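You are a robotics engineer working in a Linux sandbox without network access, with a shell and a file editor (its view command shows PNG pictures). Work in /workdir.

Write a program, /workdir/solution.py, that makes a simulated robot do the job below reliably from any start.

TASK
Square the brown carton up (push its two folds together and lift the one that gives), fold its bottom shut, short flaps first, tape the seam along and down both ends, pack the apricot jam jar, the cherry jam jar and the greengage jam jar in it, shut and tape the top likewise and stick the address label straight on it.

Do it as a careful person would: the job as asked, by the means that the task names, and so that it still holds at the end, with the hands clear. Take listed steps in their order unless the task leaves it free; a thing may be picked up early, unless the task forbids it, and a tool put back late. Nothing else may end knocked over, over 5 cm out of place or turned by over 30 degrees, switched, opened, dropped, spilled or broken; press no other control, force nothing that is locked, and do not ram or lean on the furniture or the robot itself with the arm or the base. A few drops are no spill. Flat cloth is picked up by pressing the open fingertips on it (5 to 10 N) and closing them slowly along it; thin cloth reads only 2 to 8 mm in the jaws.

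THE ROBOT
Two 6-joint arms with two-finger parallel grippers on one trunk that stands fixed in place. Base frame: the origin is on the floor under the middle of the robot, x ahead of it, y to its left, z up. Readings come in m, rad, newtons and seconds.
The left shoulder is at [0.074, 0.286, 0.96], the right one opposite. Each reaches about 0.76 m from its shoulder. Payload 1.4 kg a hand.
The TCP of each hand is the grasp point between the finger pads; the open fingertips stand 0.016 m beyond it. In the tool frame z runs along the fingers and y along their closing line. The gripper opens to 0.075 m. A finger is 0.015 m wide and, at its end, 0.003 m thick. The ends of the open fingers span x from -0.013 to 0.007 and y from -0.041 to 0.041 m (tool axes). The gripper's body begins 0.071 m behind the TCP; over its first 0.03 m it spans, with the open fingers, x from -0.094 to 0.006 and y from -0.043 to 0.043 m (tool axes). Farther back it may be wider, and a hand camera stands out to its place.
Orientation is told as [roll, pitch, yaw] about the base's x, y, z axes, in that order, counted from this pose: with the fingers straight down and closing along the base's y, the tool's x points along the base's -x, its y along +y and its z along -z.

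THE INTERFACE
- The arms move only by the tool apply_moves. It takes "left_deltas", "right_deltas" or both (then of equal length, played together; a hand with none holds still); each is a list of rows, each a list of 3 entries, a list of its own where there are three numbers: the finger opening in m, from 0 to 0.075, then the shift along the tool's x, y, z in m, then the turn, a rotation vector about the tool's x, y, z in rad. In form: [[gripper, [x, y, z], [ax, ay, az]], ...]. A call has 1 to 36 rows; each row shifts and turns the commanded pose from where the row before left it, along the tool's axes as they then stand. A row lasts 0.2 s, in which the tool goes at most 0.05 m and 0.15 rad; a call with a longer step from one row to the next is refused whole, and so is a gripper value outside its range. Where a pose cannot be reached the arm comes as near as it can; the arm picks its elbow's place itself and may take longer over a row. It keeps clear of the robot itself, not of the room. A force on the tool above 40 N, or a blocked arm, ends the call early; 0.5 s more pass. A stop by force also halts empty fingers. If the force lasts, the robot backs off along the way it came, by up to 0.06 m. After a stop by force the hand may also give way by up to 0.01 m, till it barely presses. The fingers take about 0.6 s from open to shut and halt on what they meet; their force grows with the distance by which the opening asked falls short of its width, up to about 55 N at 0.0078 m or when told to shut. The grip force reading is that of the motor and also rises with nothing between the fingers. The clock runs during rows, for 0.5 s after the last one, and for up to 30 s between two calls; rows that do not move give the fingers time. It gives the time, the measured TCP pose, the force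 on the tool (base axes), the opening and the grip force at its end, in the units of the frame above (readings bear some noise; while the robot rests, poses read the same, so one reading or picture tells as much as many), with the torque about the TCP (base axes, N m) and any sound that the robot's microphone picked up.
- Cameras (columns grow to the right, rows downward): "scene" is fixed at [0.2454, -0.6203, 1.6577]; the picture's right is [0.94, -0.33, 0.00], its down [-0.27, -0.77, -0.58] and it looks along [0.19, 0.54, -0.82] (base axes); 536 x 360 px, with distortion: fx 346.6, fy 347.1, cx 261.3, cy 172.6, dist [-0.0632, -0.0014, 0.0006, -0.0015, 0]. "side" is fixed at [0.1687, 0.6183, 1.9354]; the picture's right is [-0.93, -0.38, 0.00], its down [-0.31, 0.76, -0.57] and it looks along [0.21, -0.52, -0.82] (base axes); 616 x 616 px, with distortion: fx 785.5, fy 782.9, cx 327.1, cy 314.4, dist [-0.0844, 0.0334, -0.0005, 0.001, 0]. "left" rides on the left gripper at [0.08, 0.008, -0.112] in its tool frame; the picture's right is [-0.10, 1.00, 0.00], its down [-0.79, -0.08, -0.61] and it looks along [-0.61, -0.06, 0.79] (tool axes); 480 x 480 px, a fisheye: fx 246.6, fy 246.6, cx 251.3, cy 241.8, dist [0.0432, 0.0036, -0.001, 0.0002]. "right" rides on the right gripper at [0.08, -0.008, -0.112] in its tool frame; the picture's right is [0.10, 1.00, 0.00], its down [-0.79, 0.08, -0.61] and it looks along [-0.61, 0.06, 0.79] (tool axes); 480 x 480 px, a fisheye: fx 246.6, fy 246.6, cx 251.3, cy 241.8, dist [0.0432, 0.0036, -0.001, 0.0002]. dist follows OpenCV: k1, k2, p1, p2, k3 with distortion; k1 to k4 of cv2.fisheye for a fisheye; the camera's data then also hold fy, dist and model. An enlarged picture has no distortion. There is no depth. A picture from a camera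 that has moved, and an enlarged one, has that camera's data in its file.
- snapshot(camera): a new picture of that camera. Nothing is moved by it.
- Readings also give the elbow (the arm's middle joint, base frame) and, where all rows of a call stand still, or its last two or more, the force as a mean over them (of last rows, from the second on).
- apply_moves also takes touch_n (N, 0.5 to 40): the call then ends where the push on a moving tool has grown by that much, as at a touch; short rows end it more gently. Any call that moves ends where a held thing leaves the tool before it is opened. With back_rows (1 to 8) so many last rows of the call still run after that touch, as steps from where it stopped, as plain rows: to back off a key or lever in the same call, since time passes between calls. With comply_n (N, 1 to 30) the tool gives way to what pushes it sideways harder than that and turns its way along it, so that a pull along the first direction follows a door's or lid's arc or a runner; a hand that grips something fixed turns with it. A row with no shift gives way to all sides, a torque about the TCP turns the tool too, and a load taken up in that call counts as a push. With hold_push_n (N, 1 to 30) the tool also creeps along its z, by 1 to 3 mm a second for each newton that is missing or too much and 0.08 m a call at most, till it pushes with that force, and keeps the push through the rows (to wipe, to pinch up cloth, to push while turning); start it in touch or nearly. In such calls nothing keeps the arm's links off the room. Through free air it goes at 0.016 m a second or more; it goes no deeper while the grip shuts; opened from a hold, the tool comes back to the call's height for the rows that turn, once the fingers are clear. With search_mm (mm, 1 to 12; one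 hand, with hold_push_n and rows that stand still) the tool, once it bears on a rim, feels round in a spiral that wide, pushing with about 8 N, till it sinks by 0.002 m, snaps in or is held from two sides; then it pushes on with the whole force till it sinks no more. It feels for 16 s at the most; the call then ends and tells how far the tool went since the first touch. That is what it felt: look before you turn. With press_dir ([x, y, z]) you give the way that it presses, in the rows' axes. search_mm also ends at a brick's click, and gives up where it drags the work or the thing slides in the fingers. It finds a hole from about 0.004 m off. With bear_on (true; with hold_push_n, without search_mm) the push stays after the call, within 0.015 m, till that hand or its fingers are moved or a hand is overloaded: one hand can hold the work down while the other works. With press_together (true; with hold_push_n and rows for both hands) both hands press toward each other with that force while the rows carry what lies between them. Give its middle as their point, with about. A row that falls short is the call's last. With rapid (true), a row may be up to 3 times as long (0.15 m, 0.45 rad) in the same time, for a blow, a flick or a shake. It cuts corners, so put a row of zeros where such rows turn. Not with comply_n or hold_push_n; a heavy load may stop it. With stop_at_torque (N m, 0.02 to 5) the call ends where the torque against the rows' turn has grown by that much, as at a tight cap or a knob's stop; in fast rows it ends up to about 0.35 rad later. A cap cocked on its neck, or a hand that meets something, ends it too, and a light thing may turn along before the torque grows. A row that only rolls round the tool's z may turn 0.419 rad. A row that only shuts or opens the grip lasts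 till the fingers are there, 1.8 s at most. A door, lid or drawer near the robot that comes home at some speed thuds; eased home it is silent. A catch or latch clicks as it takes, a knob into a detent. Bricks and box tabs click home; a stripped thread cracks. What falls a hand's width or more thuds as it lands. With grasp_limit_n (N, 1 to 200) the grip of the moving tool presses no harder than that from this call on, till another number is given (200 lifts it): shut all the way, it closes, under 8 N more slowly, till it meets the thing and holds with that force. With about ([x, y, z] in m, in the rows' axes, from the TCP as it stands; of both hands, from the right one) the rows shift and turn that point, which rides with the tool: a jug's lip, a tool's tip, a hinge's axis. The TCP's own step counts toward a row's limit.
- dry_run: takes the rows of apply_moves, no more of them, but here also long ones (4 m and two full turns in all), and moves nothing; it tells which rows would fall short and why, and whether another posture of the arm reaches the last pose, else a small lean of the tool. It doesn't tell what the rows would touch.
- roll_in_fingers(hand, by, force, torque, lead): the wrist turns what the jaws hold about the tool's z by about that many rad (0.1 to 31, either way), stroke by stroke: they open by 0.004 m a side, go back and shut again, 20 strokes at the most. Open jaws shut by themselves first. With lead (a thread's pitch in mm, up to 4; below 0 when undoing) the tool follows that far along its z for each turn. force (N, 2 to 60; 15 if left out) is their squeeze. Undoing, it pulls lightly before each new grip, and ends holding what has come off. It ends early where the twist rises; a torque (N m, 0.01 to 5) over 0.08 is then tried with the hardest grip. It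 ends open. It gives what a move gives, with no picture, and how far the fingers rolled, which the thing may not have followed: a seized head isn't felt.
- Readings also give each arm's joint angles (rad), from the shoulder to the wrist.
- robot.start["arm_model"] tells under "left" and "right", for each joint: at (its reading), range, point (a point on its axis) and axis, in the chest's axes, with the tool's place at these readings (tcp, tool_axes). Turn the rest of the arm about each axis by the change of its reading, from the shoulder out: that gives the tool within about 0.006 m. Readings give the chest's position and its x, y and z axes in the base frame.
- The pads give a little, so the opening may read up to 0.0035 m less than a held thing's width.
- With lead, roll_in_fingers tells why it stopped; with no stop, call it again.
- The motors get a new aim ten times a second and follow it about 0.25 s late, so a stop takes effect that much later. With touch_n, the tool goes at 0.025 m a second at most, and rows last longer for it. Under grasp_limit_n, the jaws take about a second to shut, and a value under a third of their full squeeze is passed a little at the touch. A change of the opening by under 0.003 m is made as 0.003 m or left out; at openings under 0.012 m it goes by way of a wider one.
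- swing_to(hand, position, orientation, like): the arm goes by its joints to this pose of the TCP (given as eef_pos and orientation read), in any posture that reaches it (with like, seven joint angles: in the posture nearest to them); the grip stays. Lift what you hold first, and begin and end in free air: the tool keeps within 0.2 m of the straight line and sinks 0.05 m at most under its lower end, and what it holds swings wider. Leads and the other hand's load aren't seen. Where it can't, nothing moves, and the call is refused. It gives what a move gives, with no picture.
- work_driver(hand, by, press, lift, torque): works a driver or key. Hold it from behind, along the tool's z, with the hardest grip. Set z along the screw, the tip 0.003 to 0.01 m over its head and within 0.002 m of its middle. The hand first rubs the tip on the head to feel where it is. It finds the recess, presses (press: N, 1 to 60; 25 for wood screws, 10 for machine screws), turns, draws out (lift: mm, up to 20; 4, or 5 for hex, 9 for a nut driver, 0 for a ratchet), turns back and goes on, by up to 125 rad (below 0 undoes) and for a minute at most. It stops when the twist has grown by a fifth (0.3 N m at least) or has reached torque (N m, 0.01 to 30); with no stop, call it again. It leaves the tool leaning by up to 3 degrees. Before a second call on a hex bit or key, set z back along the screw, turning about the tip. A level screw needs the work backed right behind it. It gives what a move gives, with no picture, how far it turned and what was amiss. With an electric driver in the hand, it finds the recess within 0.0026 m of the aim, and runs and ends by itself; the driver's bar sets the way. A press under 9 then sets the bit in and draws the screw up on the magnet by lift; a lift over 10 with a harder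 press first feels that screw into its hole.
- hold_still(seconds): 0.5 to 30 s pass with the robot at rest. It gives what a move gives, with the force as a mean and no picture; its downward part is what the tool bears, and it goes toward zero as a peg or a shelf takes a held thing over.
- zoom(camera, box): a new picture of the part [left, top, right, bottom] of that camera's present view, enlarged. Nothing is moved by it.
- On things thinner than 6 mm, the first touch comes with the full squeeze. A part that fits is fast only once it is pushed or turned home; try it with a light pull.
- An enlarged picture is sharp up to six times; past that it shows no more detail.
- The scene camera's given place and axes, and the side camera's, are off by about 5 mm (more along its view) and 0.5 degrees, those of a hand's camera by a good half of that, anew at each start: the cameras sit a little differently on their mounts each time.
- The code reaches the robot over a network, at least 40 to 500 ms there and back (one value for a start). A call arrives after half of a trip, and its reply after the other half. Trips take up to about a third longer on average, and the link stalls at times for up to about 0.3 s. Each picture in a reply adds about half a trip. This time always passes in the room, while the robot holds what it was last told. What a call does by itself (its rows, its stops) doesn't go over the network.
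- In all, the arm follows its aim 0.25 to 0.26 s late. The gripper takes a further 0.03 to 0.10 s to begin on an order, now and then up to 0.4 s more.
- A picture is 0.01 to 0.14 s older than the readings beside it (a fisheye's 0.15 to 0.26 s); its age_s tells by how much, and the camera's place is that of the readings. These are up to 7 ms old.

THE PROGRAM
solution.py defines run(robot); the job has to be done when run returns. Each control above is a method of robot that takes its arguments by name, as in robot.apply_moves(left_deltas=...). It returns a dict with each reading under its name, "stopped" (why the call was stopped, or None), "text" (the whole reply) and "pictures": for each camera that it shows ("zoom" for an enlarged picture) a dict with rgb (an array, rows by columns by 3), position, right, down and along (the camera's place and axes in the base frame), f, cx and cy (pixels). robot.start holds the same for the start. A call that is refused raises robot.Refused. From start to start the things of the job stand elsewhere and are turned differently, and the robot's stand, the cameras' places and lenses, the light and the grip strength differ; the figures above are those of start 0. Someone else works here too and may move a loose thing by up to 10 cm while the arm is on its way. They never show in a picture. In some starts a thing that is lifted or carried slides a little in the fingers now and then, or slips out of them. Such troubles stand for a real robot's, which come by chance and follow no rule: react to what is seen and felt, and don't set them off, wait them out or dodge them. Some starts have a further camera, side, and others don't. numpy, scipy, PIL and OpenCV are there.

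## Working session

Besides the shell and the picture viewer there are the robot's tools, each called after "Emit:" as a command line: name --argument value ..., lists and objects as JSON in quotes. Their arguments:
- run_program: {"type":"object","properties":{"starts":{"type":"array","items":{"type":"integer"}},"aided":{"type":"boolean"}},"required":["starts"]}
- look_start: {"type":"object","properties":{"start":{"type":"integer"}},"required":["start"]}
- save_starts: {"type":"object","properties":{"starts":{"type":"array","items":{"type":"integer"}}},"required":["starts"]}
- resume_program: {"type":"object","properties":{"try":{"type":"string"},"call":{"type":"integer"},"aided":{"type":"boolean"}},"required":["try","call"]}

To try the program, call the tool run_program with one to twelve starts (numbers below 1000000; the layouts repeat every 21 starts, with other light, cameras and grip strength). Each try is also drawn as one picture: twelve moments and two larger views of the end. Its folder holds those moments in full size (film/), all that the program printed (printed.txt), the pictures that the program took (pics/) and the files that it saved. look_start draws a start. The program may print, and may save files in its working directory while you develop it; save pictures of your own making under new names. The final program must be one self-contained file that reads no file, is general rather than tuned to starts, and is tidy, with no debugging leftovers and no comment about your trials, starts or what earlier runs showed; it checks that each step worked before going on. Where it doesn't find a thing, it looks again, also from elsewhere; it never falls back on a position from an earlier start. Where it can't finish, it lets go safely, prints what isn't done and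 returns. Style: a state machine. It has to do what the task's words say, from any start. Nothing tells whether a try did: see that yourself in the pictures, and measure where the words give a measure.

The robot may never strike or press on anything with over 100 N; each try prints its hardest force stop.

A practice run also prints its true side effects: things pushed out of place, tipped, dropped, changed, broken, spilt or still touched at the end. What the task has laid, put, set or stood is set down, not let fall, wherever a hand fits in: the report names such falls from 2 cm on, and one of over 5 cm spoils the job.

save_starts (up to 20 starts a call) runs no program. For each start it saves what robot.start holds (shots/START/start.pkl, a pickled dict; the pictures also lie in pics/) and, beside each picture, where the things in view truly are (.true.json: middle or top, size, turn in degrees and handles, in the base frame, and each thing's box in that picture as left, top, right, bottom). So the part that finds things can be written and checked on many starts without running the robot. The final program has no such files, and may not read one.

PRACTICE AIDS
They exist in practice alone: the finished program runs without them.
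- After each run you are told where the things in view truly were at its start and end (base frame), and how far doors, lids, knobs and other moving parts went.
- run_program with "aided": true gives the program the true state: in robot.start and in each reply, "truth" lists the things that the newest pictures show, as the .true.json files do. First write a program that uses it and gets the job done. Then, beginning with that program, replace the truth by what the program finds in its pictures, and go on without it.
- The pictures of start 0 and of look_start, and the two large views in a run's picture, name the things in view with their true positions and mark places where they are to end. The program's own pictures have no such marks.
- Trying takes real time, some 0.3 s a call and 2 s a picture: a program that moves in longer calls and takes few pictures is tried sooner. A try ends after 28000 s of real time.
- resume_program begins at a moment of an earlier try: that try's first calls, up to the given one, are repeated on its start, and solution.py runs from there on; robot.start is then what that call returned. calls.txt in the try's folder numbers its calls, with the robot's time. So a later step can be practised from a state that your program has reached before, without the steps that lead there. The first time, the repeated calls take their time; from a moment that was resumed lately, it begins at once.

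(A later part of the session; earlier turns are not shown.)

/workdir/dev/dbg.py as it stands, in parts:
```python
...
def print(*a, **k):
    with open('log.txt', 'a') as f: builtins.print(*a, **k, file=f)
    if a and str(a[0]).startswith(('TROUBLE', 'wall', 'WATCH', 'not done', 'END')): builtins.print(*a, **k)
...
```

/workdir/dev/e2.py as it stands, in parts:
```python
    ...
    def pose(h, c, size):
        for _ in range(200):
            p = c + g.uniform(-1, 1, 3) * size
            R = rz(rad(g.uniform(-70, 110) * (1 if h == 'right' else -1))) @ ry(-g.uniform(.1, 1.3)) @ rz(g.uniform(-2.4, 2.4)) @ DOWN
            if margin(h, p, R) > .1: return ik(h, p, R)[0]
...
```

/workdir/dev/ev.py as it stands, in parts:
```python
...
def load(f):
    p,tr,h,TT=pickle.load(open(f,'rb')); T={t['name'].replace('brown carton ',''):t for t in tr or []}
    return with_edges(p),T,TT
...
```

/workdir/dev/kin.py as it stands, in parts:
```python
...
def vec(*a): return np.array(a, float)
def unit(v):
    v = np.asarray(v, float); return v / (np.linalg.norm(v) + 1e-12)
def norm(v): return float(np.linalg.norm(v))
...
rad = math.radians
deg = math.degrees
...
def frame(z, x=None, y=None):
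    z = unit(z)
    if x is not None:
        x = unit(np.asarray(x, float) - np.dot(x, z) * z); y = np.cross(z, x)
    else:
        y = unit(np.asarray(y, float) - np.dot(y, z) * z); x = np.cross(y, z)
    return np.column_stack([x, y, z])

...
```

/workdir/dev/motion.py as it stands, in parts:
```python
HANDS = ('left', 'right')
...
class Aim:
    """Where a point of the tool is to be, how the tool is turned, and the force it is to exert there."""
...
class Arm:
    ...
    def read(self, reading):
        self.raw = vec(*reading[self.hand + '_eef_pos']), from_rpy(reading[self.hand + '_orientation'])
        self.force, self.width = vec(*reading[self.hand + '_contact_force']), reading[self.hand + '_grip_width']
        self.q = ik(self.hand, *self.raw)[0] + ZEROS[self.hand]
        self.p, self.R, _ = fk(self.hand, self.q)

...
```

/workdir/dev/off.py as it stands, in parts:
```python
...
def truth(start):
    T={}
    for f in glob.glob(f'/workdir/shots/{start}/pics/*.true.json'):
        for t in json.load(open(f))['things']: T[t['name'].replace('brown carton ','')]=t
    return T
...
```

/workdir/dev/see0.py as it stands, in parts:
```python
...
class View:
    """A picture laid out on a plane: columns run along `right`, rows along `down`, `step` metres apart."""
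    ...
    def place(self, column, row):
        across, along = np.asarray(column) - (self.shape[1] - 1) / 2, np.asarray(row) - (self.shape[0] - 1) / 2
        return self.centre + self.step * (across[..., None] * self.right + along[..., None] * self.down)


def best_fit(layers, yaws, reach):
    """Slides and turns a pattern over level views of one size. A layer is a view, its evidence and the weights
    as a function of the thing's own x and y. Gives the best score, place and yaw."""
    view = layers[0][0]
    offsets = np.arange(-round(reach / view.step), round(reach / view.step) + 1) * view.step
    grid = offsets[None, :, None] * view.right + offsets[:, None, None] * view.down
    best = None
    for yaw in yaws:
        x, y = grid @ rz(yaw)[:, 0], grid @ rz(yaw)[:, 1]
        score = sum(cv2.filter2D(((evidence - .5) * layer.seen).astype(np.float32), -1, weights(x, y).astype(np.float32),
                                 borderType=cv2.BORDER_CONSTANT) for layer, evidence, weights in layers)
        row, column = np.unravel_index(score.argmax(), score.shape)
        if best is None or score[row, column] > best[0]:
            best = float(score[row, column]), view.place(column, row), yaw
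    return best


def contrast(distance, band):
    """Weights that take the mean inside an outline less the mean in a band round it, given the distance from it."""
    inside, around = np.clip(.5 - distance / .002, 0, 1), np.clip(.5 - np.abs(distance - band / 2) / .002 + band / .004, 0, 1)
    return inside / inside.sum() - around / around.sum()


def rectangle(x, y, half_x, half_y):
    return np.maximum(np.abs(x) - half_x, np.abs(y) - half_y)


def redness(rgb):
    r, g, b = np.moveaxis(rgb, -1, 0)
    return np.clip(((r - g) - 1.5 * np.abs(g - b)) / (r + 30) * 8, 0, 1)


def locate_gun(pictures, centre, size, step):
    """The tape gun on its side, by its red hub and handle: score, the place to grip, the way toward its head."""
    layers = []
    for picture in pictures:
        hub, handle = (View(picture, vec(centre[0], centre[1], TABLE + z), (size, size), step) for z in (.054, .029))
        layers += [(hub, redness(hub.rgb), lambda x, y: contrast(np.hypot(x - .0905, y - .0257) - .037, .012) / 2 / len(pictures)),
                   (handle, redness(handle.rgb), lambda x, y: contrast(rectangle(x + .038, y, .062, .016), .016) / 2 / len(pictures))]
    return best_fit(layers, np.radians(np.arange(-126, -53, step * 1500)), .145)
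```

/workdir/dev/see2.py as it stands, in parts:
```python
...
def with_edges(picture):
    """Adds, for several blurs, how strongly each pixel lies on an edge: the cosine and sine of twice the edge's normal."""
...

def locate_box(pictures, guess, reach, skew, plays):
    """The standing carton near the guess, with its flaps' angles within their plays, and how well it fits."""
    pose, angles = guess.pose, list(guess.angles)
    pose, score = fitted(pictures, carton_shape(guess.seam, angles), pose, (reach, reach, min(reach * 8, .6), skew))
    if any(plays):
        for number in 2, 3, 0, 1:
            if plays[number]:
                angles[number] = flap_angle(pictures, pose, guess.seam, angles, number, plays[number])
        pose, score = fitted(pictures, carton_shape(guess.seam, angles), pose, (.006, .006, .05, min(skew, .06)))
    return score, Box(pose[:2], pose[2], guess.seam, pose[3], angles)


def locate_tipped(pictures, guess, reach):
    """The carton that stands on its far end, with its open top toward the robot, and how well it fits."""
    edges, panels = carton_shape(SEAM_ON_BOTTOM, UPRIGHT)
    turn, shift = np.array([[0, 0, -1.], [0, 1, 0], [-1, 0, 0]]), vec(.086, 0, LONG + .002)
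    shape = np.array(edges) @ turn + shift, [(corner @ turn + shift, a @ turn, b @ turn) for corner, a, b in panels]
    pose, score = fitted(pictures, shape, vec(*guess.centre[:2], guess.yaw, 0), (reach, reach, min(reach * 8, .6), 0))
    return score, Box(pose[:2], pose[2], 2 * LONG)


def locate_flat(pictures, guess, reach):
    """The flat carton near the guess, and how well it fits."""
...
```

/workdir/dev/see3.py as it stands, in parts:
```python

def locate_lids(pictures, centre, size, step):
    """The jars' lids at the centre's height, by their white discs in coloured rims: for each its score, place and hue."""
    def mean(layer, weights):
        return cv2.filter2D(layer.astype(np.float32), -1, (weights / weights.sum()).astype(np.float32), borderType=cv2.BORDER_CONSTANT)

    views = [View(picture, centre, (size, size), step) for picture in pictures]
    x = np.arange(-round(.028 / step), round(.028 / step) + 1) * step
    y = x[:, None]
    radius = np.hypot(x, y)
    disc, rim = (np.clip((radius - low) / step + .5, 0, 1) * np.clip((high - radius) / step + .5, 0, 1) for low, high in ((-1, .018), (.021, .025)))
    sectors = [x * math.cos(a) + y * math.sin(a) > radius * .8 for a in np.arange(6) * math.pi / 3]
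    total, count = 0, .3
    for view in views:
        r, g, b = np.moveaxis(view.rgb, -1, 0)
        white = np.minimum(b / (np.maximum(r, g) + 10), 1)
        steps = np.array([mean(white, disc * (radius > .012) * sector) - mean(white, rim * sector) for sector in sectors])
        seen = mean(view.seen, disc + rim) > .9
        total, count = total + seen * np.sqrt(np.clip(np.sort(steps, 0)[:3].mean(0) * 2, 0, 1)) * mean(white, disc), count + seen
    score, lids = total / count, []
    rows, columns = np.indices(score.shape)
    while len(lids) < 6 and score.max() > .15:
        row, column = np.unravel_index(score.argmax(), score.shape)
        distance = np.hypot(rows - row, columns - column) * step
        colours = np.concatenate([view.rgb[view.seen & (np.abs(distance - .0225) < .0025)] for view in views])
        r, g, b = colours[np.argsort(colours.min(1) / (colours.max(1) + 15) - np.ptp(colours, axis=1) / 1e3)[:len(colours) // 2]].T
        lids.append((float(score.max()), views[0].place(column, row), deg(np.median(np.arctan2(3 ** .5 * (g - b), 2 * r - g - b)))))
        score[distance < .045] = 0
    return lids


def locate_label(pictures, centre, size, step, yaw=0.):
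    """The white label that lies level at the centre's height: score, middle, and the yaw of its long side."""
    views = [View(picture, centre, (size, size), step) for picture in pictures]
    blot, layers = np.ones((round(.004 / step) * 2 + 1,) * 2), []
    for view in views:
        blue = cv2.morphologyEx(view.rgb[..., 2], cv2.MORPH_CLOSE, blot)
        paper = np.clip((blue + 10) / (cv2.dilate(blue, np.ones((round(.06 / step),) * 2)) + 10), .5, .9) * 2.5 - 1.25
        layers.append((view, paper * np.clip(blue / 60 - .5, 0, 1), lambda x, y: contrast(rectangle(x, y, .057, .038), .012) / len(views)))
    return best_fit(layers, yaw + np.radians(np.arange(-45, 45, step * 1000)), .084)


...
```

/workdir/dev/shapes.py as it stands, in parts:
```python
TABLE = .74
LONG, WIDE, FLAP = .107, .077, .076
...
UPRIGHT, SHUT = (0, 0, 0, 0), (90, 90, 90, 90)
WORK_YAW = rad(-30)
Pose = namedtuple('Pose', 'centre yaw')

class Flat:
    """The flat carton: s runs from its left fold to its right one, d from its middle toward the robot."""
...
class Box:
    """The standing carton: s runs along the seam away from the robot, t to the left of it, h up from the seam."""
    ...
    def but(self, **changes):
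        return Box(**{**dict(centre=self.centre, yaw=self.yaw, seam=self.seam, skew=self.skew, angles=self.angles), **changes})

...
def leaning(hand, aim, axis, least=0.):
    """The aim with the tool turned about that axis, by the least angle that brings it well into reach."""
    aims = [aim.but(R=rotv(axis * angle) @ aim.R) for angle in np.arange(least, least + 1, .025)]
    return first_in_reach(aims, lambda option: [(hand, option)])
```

```bash
cd /workdir; ls runs | tail -30; d=$(ls -d runs/085_* | head -1); awk '/def fold_short/,/def fetch_gun/' $d/solution.py
```

```text
079_start11
080_start11
081_start11
082_start11
083_start11
084_start11
085_start11
086_start11
087_start11
088_start11
089_start11
090_start11
091_start0
091_start1
091_start10
091_start12
091_start15
091_start17
091_start19
091_start3
091_start5
091_start8
092_start0
092_start1
092_start12
092_start17
092_start19
092_start3
092_start5
092_start8
    def fold_short(self):
        """Each hand pushes one short flap in; the right one's open fingers end up holding both."""
        self.attempt('fold the short flaps of the ' + self.end, 3)
        box = self.box = self.find_box()
        offset = np.clip(box.skew * .15, 0, .03)

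        def near(angle, force, gap=.004):
            hinge, up, out = box.flap(-1, 0, angle)
            R = frame(rotv(-box.w * np.interp(angle, [0, 45, 90], [.2, .35, 1.1])) @ -Z, x=-box.w)
            opening, t = (.036, -.003 - offset) if angle < 80 else (.014, -.035)
            return Aim(hinge + box.way(box.skew * t, t, 0) + up * .052 + out * gap, R, opening, -out * force, pad(opening, 1))

        def far(angle, force, gap=.004):
            hinge, up, out = box.flap(1, 0, angle)
            aim = Aim(hinge - box.w * .003 + up * .065 + out * gap, frame(-Z, x=-box.w), .075, -out * force, pad(.075, -1) + X * .005)
            return leaning('right', aim, box.e, .3)

        left, right = near(0, 0, .014), far(0, 0, .014)
        self.move(left=[leaning('left', left.but(box.way(-.01, 0, .06)), -box.w).but(by_joints=True), left],
                  right=[leaning('right', right.but(box.way(0, -.01, .05)), box.e).but(by_joints=True), right], speed=.25)
        self.settle(*HANDS)
        self.move(left=[near(0, .5), near(6, 2)], right=[far(0, .5), far(6, 2)], speed=.08)
        force = 3.
        for a, b in (15, 13), (30, 26), (48, 40):
            for _ in range(3):
                self.move(left=near(a, force), right=far(b, force), speed=.08)
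                self.show(f'{a} {force:.1f}'); self.angles()
                lag = (self.right.miss() - self.left.miss()) @ box.e / 2
                force = np.clip(force + lag * 100, 2, 7)
                if lag < .009:
                    break
        self.move(left=[near(72, 3.5), near(92, 3.5), near(98, 3.5), near(98, 3.5)],
                  right=[far(50, 3), far(60, 3), far(78, 3), far(98, 3)], speed=.08)
        self.show('in'); self.angles()
        away = self.left.aim.but(force=NONE)
        self.move(left=[away.but(box.way(-.015, 0, .015)), away.but(box.way(-.08, 0, .06))], right=self.right.aim.but(force=-Z * 6), speed=.1)
        self.show('held'); self.angles()
        return 'fold_long'

    def fold_long(self):
        """The left hand pinches each long flap by its corner and turns it in, so that it takes a set."""
        box = self.box

        def pinch(side, angle, grip=0, back=0., weight=0.):
            hinge, up, out = box.flap(0, side, angle)
            R = frame(box.e * math.sin(lean) - up * math.cos(lean), x=-up)
            return Aim(hinge - box.e * .075 + up * .042 + out * .002 - R[:, 2] * back, R, grip, -Z * weight, TIP)

        def press(t, h, force):
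            return leaning('right', Aim(box.at(.01, t, h), frame(-Z, x=-box.w), .075, -Z * force, TIP + X * .008), box.e, .3)

        for side in 1, -1:
            for lean in np.arange(1.3, .9, -.05):
                if all(margin('left', aim.tcp, aim.R) > .06 for aim in (pinch(side, 0, back=.05), pinch(side, 72), pinch(side, 42, back=.05))):
                    break
            print('lean', lean)
            self.move(left=pinch(side, 0, .03, .05), speed=.15)
            self.settle('left')
            self.move(left=pinch(side, 0, .03), speed=.08)
            self.move(left=pinch(side, 0), rest=3)
            self.show('shut', 'left'); self.angles()
            if not MOCK and self.left.width < .001: return None
            self.move(left=[pinch(side, angle, weight=4) for angle in (5, 20, 36)], speed=.08)
            self.show('36', 'left'); self.angles()
            if side == 1:
                self.move(right=[press(-.012, .02, 0), press(-.02, .06, 0)], speed=.12)
            self.move(left=[pinch(side, angle, weight=4) for angle in (54, 72)], speed=.08, rest=0 if side == 1 else 15)
            self.show('72', 'left'); self.angles()
            if side == 1:
                self.move(right=[press(.012, .05, 0), press(.022, .018, 2), press(.022, .018, 7)], left=pinch(side, 72, weight=1), speed=.08)
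                self.move(left=pinch(side, 72, .012), rest=1)
                self.move(left=pinch(side, 72, .012, .05), speed=.1)
                self.move(left=pinch(side, 30, .03, .07).but(Z * .02), right=press(.02, 0, 9), speed=.1)
                self.show('flat', 'right'); self.look('flat', box.at(0, 0, 0), .4)
        self.move(left=[pinch(-1, 56, weight=2), pinch(-1, 42)], speed=.1)
        self.move(left=pinch(-1, 42, .016), rest=1)
        self.move(left=pinch(-1, 42, .016, .05), right=[press(.02, .02, 3), press(.025, .045, 0), press(.01, .1, 0)], speed=.1)
        self.move(left=self.left.aim.but(box.way(0, .03, .06)))
        self.park(*HANDS)
        return 'fetch_gun'

    def fetch_gun(self):
```

```bash
cd /workdir/dev; cat off.py ev.py col.py; ls /tmp/cal_* | head -30; python3 - <<'E'
exec(open('/workdir/dev/off.py').read())
import numpy as np
for i in range(20):
    T=truth(i); J=[np.array(T[k+' jam jar']['centre'][:2]) for k in ('apricot','cherry','greengage') if k+' jam jar' in T]
    print(i,[np.round(j,3).tolist() for j in J],[round(float(np.linalg.norm(J[a]-J[b])),3) for a in range(len(J)) for b in range(a)], T['jam board']['centre'], T['jam board']['yaw'])
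E
```

```text
import time,pickle,json,glob,sys
for _f in ['kin.py','motion.py','shapes.py','main.py']+sorted(glob.glob('/workdir/dev/see*.py')): exec(open(_f if _f[0]=='/' else '/workdir/dev/'+_f).read())
np.set_printoptions(precision=3, suppress=True, linewidth=170)
def truth(start):
    T={}
    for f in glob.glob(f'/workdir/shots/{start}/pics/*.true.json'):
        for t in json.load(open(f))['things']: T[t['name'].replace('brown carton ','')]=t
    return T
def shot(i): return pickle.load(open(f'/workdir/shots/{i}/start.pkl','rb'))
def sheet(ims, cols, names=None, out='/tmp/m.png'):
    ims=[np.clip(np.dstack([i]*3) if i.ndim==2 else i,0,255).astype(np.uint8) for i in ims]
    H=max(i.shape[0] for i in ims); W=max(i.shape[1] for i in ims); rows=-(-len(ims)//cols)
    M=np.zeros((rows*(H+2),cols*(W+2),3),np.uint8)
    for k,i in enumerate(ims):
        y,x=k//cols*(H+2),k%cols*(W+2); M[y:y+i.shape[0],x:x+i.shape[1]]=i
        cv2.putText(M,str(names[k] if names else k),(x+2,y+12),0,.4,(0,255,0),1)
    cv2.imwrite(out,M[...,::-1])
exec(open('/workdir/dev/off.py').read())
def load(f):
    p,tr,h,TT=pickle.load(open(f,'rb')); T={t['name'].replace('brown carton ',''):t for t in tr or []}
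    return with_edges(p),T,TT
def true_box(T,TT,seam):
    A={**TT,**T}; i=A['inside']; th=rad(A.get('left wall',A.get('right wall'))['now']); y0=rad(i['yaw'])
    yaw=(y0-WORK_YAW+math.pi/2)%math.pi+WORK_YAW-math.pi/2; top=seam<.15
    c=vec(*i['top'])+rz(y0)@X*.077*math.cos(th)
    names=['right top flap','left top flap','front top flap','back top flap'] if top else ['left bottom flap','right bottom flap','back bottom flap','front bottom flap']
    if abs(yaw-y0)<1 and top: names=[names[1],names[0],names[3],names[2]]
    return Box(c,yaw,seam,math.cos(th),[A[n]['now'] for n in names])
def draw(p,shape,pose,col=(0,255,0)):
    im=p['rgb'].copy(); pieces=sampled(shape[0]); s=visible([p],pieces,shape[1],pose)[0]
    for a,b in project(p,placed(pieces[s],pose[None])[0]): cv2.line(im,tuple(np.int32(a*8)),tuple(np.int32(b*8)),col,1,cv2.LINE_AA,3)
    return im
def pose_of(b): return b.pose
"""Offline clearance model: hands as spheres, things as boxes."""
def hand_spheres(hand, p, R, g, gun=False):
    out = []
    for z in np.linspace(.014, -.066, 9):
        k = (.016 - z) / .082; th = .003 + .021 * k
        lo = np.interp(-z, [-.016, .045, .065], [-.012, -.045, -.09])
        for x in np.linspace(lo + th/2 if lo + th < .005 else -.004, .005 - min(th/2, .009), 4):
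            for s in (-1, 1): out.append(('finger', vec(x, s * (g/2 + th/2), z), th/2 + .0005))
    for x in np.linspace(-.08, -.008, 4):
        for y in (-.029, 0, .029): out.append(('body', vec(x, y, -.086), .016))
    for z in (-.115, -.14, -.167): out.append(('motor', vec(-.044, 0, z), .032))
    for x in (0, .02, .04, .06): out.append(('stick', vec(x, 0, -.115), .006))
    out.append(('camera', vec(.08, 0, -.112), .014))
    if gun:
        for u in np.linspace(-.09, .02, 6): out.append(('handle', vec(u, 0, -.004), .016))
        for a in np.arange(8) * .785: out.append(('roll', vec(.0905 + .034*math.cos(a), -.0257 + .034*math.sin(a), -.004), .026))
        out.append(('blade', vec(.18, .012, -.004), .008))
    out = [(n, p + R @ c, r) for n, c, r in out]
    sh, el, j4, w = fk(hand, ik(hand, p, R)[0])[2]
    for n, a, b, r in ('wrist', j4, w, .036), ('fore', el, j4, .033), ('upper', sh, el, .038):
        for t in np.linspace(0, 1, 3 if n == 'wrist' else 8): out.append((n, a + (b - a) * t, r))
    return [o[0] for o in out], np.array([o[1] for o in out]), np.array([o[2] for o in out])
def box_dist(P, c, Q, half):
    q = np.abs((P - c) @ Q) - half
/tmp/cal_0.pkl
/tmp/cal_1.pkl
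/tmp/cal_12.pkl
/tmp/cal_17.pkl
/tmp/cal_19.pkl
/tmp/cal_3.pkl
/tmp/cal_5.pkl
/tmp/cal_8.pkl
0 [[0.411, -0.336], [0.433, -0.443], [0.505, -0.372]] [0.109, 0.101, 0.101] [0.461, -0.381, 0.746] -78.0
1 [[0.5, -0.219], [0.39, -0.214], [0.441, -0.302]] [0.11, 0.102, 0.102] [0.443, -0.257, 0.746] 177.0
2 [[0.446, -0.224], [0.45, -0.333], [0.533, -0.276]] [0.109, 0.101, 0.101] [0.488, -0.277, 0.746] -88.0
3 [[0.346, -0.297], [0.348, -0.407], [0.432, -0.351]] [0.11, 0.102, 0.101] [0.387, -0.351, 0.746] -89.0
4 [[0.418, -0.24], [0.437, -0.348], [0.511, -0.279]] [0.11, 0.101, 0.101] [0.467, -0.287, 0.746] -80.0
5 [[0.476, -0.195], [0.397, -0.271], [0.495, -0.295]] [0.11, 0.102, 0.101] [0.464, -0.262, 0.746] -136.0
6 [[0.395, -0.294], [0.4, -0.404], [0.483, -0.345]] [0.11, 0.102, 0.102] [0.438, -0.347, 0.746] -87.0
7 [[0.352, -0.3], [0.359, -0.41], [0.44, -0.35]] [0.11, 0.101, 0.101] [0.395, -0.353, 0.746] -87.0
8 [[0.41, -0.33], [0.4, -0.221], [0.32, -0.283]] [0.109, 0.102, 0.101] [0.365, -0.279, 0.746] 95.0
9 [[0.447, -0.436], [0.531, -0.365], [0.434, -0.336]] [0.11, 0.101, 0.101] [0.463, -0.37, 0.746] 40.0
10 [[0.452, -0.256], [0.471, -0.364], [0.545, -0.295]] [0.11, 0.101, 0.101] [0.501, -0.303, 0.746] -80.0
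11 [[0.379, -0.288], [0.338, -0.39], [0.438, -0.371]] [0.11, 0.102, 0.102] [0.396, -0.354, 0.746] -112.0
12 [[0.46, -0.424], [0.53, -0.339], [0.429, -0.328]] [0.11, 0.101, 0.102] [0.464, -0.356, 0.746] 51.0
13 [[0.507, -0.369], [0.398, -0.384], [0.464, -0.461]] [0.11, 0.102, 0.101] [0.458, -0.416, 0.746] -172.0
14 [[0.351, -0.364], [0.372, -0.472], [0.445, -0.402]] [0.11, 0.101, 0.101] [0.401, -0.411, 0.746] -79.0
15 [[0.346, -0.248], [0.351, -0.358], [0.433, -0.299]] [0.11, 0.101, 0.101] [0.388, -0.301, 0.746] -87.0
16 [[0.486, -0.424], [0.469, -0.315], [0.394, -0.383]] [0.11, 0.101, 0.101] [0.438, -0.376, 0.746] 99.0
17 [[0.386, -0.253], [0.382, -0.362], [0.469, -0.311]] [0.109, 0.101, 0.101] [0.424, -0.309, 0.746] -92.0
18 [[0.405, -0.324], [0.403, -0.434], [0.489, -0.381]] [0.11, 0.102, 0.101] [0.444, -0.38, 0.746] -91.0
19 [[0.346, -0.369], [0.338, -0.479], [0.427, -0.43]] [0.11, 0.101, 0.102] [0.382, -0.427, 0.746] -94.0
```

```bash
cd /workdir/dev; cp job1.py old/job1_pre.py; cp job2.py old/job2_pre.py; cp job3.py old/job3_pre.py; cp dbg.py old/dbg_pre.py
python3 - <<'E'
import re
s=open('see0.py').read()
s=s.replace('''    as a function of the thing's own x and y. Gives the best score, place and yaw."""''','''    as a function of the thing's own x and y. Gives the best score and its pose."""''')
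s=s.replace("best = float(score[row, column]), view.place(column, row), yaw","best = float(score[row, column]), Pose(view.place(column, row), yaw)")
a=s.index('def locate_gun')
s=s[:a]+'''def locate_gun(pictures, guess, reach):
    """The tape gun on its side, by its red hub and handle: the place to grip it, and the way toward its head."""
    layers, size, step = [], .3 + 1.7 * reach, .001 + reach / 60
    for picture in pictures:
        hub, handle = (View(picture, vec(*guess.centre[:2], TABLE + z), (size, size), step) for z in (.054, .029))
        layers += [(hub, redness(hub.rgb), lambda x, y: contrast(np.hypot(x - .0905, y - .0257) - .037, .012) / 2 / len(pictures)),
                   (handle, redness(handle.rgb), lambda x, y: contrast(rectangle(x + .038, y, .062, .016), .016) / 2 / len(pictures))]
    return best_fit(layers, guess.yaw + np.radians(np.arange(-36, 37, step * 1500)), .145)
'''
open('see0.py','w').write(s)
s=open('see3.py').read()
s=s.replace('''def locate_lids(pictures, centre, size, step):
    """The jars' lids at the centre's height, by their white discs in coloured rims: for each its score, place and hue."""''','''def lids_near(pictures, centre, reach):
    """The jars' lids at the centre's height, by their white discs in coloured rims, each with its score."""''')
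s=s.replace("    views = [View(picture, centre, (size, size), step) for picture in pictures]\n    x = np.arange","    size, step = .08 + 2 * reach, min(.0008 + reach / 100, .002)\n    views = [View(picture, centre, (size, size), step) for picture in pictures]\n    x = np.arange")
s=s.replace("lids.append((float(score.max()), views[0].place(column, row), deg(np.median(np.arctan2(3 ** .5 * (g - b), 2 * r - g - b)))))","hue = deg(np.median(np.arctan2(3 ** .5 * (g - b), 2 * r - g - b)))\n        lids.append((float(score.max()), Jar(views[0].place(column, row), hue)))")
a=s.index('def locate_label'); b=s.index('    blot, layers')
s=s[:a]+'''def locate_jars(pictures, guess, reach):
    """The three jars, told apart by their rims: apricot is orange, cherry red and greengage green."""
    lids = lids_near(pictures, guess.centre, reach)[:3]
    if len(lids) < 3:
        return 0., None
    cherry, apricot, greengage = sorted((jar for _, jar in lids), key=lambda jar: jar.hue)
    return lids[-1][0], [apricot, cherry, greengage]


def locate_jar(pictures, guess, reach):
    """The jar within reach of the guess that is most like it."""
    def likeness(lid):
        return min(lid[0], .45) - abs(lid[1].hue - guess.hue) / 200 - norm(lid[1].centre - guess.centre) / 2

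    lids = [lid for lid in lids_near(pictures, guess.centre, reach) if norm(lid[1].centre - guess.centre) < reach + .005]
    return max(lids, key=likeness, default=(0., guess))


def locate_label(pictures, guess, reach):
    """The white label that lies level at the guess's height: its middle, and the yaw of its long side."""
    size, step = .17 + 2.2 * reach, min(.0005 + reach / 50, .003)
    views = [View(picture, guess.centre, (size, size), step) for picture in pictures]
'''+s[b:]
s=s.replace("best_fit(layers, yaw + np.radians","best_fit(layers, guess.yaw + np.radians")
open('see3.py','w').write(s)
s=open('see2.py').read()
s=s.replace("def locate_box(pictures, guess, reach, skew, plays):","def locate_box(pictures, guess, reach, skew=.06, plays=UPRIGHT):")
s=s.replace("return score, Box(pose[:2], pose[2], 2 * LONG)","return score, Box(pose[:2], pose[2], 2 * LONG)")
open('see2.py','w').write(s)
s=open('shapes.py').read()
s=s.replace("Pose = namedtuple('Pose', 'centre yaw')","Pose, Jar = namedtuple('Pose', 'centre yaw'), namedtuple('Jar', 'centre hue')")
s+='''

def facing(hand, place, target, lean):
    """The open hand at that place, its camera behind it, leaning toward the target."""
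    way = unit((target - place) * [1, 1, 0])
    return leaning(hand, Aim(place, frame(-Z, x=-way), .075), np.cross(way, Z), lean).but(by_joints=True)
'''
open('shapes.py','w').write(s)
E
cat > /tmp/t1.py <<'E'
exec(open('/workdir/dev/ev.py').read())
for S in (0,1,3,5,8,12,17,19):
    P=pickle.load(open(f'/tmp/cal_{S}.pkl','rb'))
    if isinstance(P,tuple): print(type(P[0]),len(P)); P=P[0]
    P=[with_edges(p) for p in P]; T=truth(S)
    nf=sum(p['camera'] not in HANDS for p in P)
    right=[p for p in P if p['camera']!='left'][:4]; left=[p for p in P if p['camera']!='right'][:4]
    t=time.time()
    s,f=locate_flat(P[:nf+4],Flat((.48,.03),rad(8)),.14)
    g=locate_gun(right,Pose(vec(.64,-.24,TABLE),-math.pi/2),.12)
    j=locate_jars(right,Pose(vec(.44,-.33,.812),0),.21)
    l=locate_label(left,Pose(vec(.42,.33,.815),0),.15)
    print(S,nf,'flat %.2f'%s,f.centre,round(deg(f.yaw)),'gun %.2f'%g[0],g[1].centre,round(deg(g[1].yaw)),'label %.2f'%l[0],np.round((l[1].centre-T['address label']['centre'])*1e3),'jars %.2f'%j[0],[(np.round((a.centre-T[k+' jam jar']['centre'])[:2]*1e3).tolist(),round(a.hue)) for a,k in zip(j[1],('apricot','cherry','greengage'))],'%.1fs'%(time.time()-t))
E
OMP_NUM_THREADS=1 timeout 300 python3 /tmp/t1.py
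```

```text
<class 'list'> 2
0 2 flat 0.38 [ 0.54  -0.029  0.74 ] 7 gun 0.72 [ 0.659 -0.283  0.794] -90 label 0.77 [4. 1. 0.] jars 0.47 [([8.0, 5.0], 32), ([10.0, 6.0], 14), ([6.0, 5.0], 48)] 2.3s
<class 'list'> 2
1 2 flat 0.32 [0.502 0.059 0.74 ] -3 gun 0.67 [ 0.659 -0.188  0.794] -90 label 0.62 [ 7. -1.  0.] jars 0.49 [([7.0, 2.0], 33), ([9.0, -1.0], 16), ([8.0, 3.0], 49)] 2.2s
<class 'list'> 2
3 2 flat 0.34 [ 0.454 -0.001  0.74 ] 1 gun 0.72 [ 0.606 -0.238  0.794] -90 label 0.77 [ 6. -2.  0.] jars 0.52 [([3.0, 2.0], 30), ([3.0, 4.0], 21), ([3.0, 2.0], 50)] 2.2s
<class 'list'> 2
5 2 flat 0.31 [0.518 0.118 0.74 ] 10 gun 0.72 [ 0.656 -0.139  0.794] -90 label 0.43 [-1. -8.  0.] jars 0.67 [([3.0, -2.0], 31), ([4.0, -2.0], 12), ([4.0, -0.0], 48)] 2.3s
<class 'list'> 2
8 2 flat 0.33 [0.448 0.114 0.74 ] -8 gun 0.43 [ 0.612 -0.139  0.794] -94 label 0.53 [3. 1. 0.] jars 0.42 [([3.0, 3.0], 28), ([3.0, 2.0], 17), ([5.0, 2.0], 47)] 2.5s
<class 'list'> 2
12 2 flat 0.30 [0.463 0.016 0.74 ] -1 gun 0.52 [ 0.656 -0.241  0.794] -90 label 0.67 [ 8. -5.  0.] jars 0.48 [([3.0, 3.0], 31), ([3.0, 2.0], 17), ([4.0, 1.0], 58)] 2.7s
<class 'list'> 2
17 2 flat 0.36 [0.489 0.077 0.74 ] 12 gun 0.61 [ 0.594 -0.191  0.794] -90 label 0.67 [-11.  -2.   0.] jars 0.45 [([-11.0, -2.0], 30), ([-9.0, -1.0], 14), ([-10.0, 0.0], 44)] 2.5s
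<class 'list'> 2
19 2 flat 0.39 [ 0.488 -0.017  0.74 ] 0 gun 0.50 [ 0.6   -0.289  0.794] -90 label 0.76 [-1.  1.  0.] jars 0.50 [([-3.0, 2.0], 30), ([-1.0, 4.0], 18), ([-4.0, 5.0], 49)] 2.3s
```

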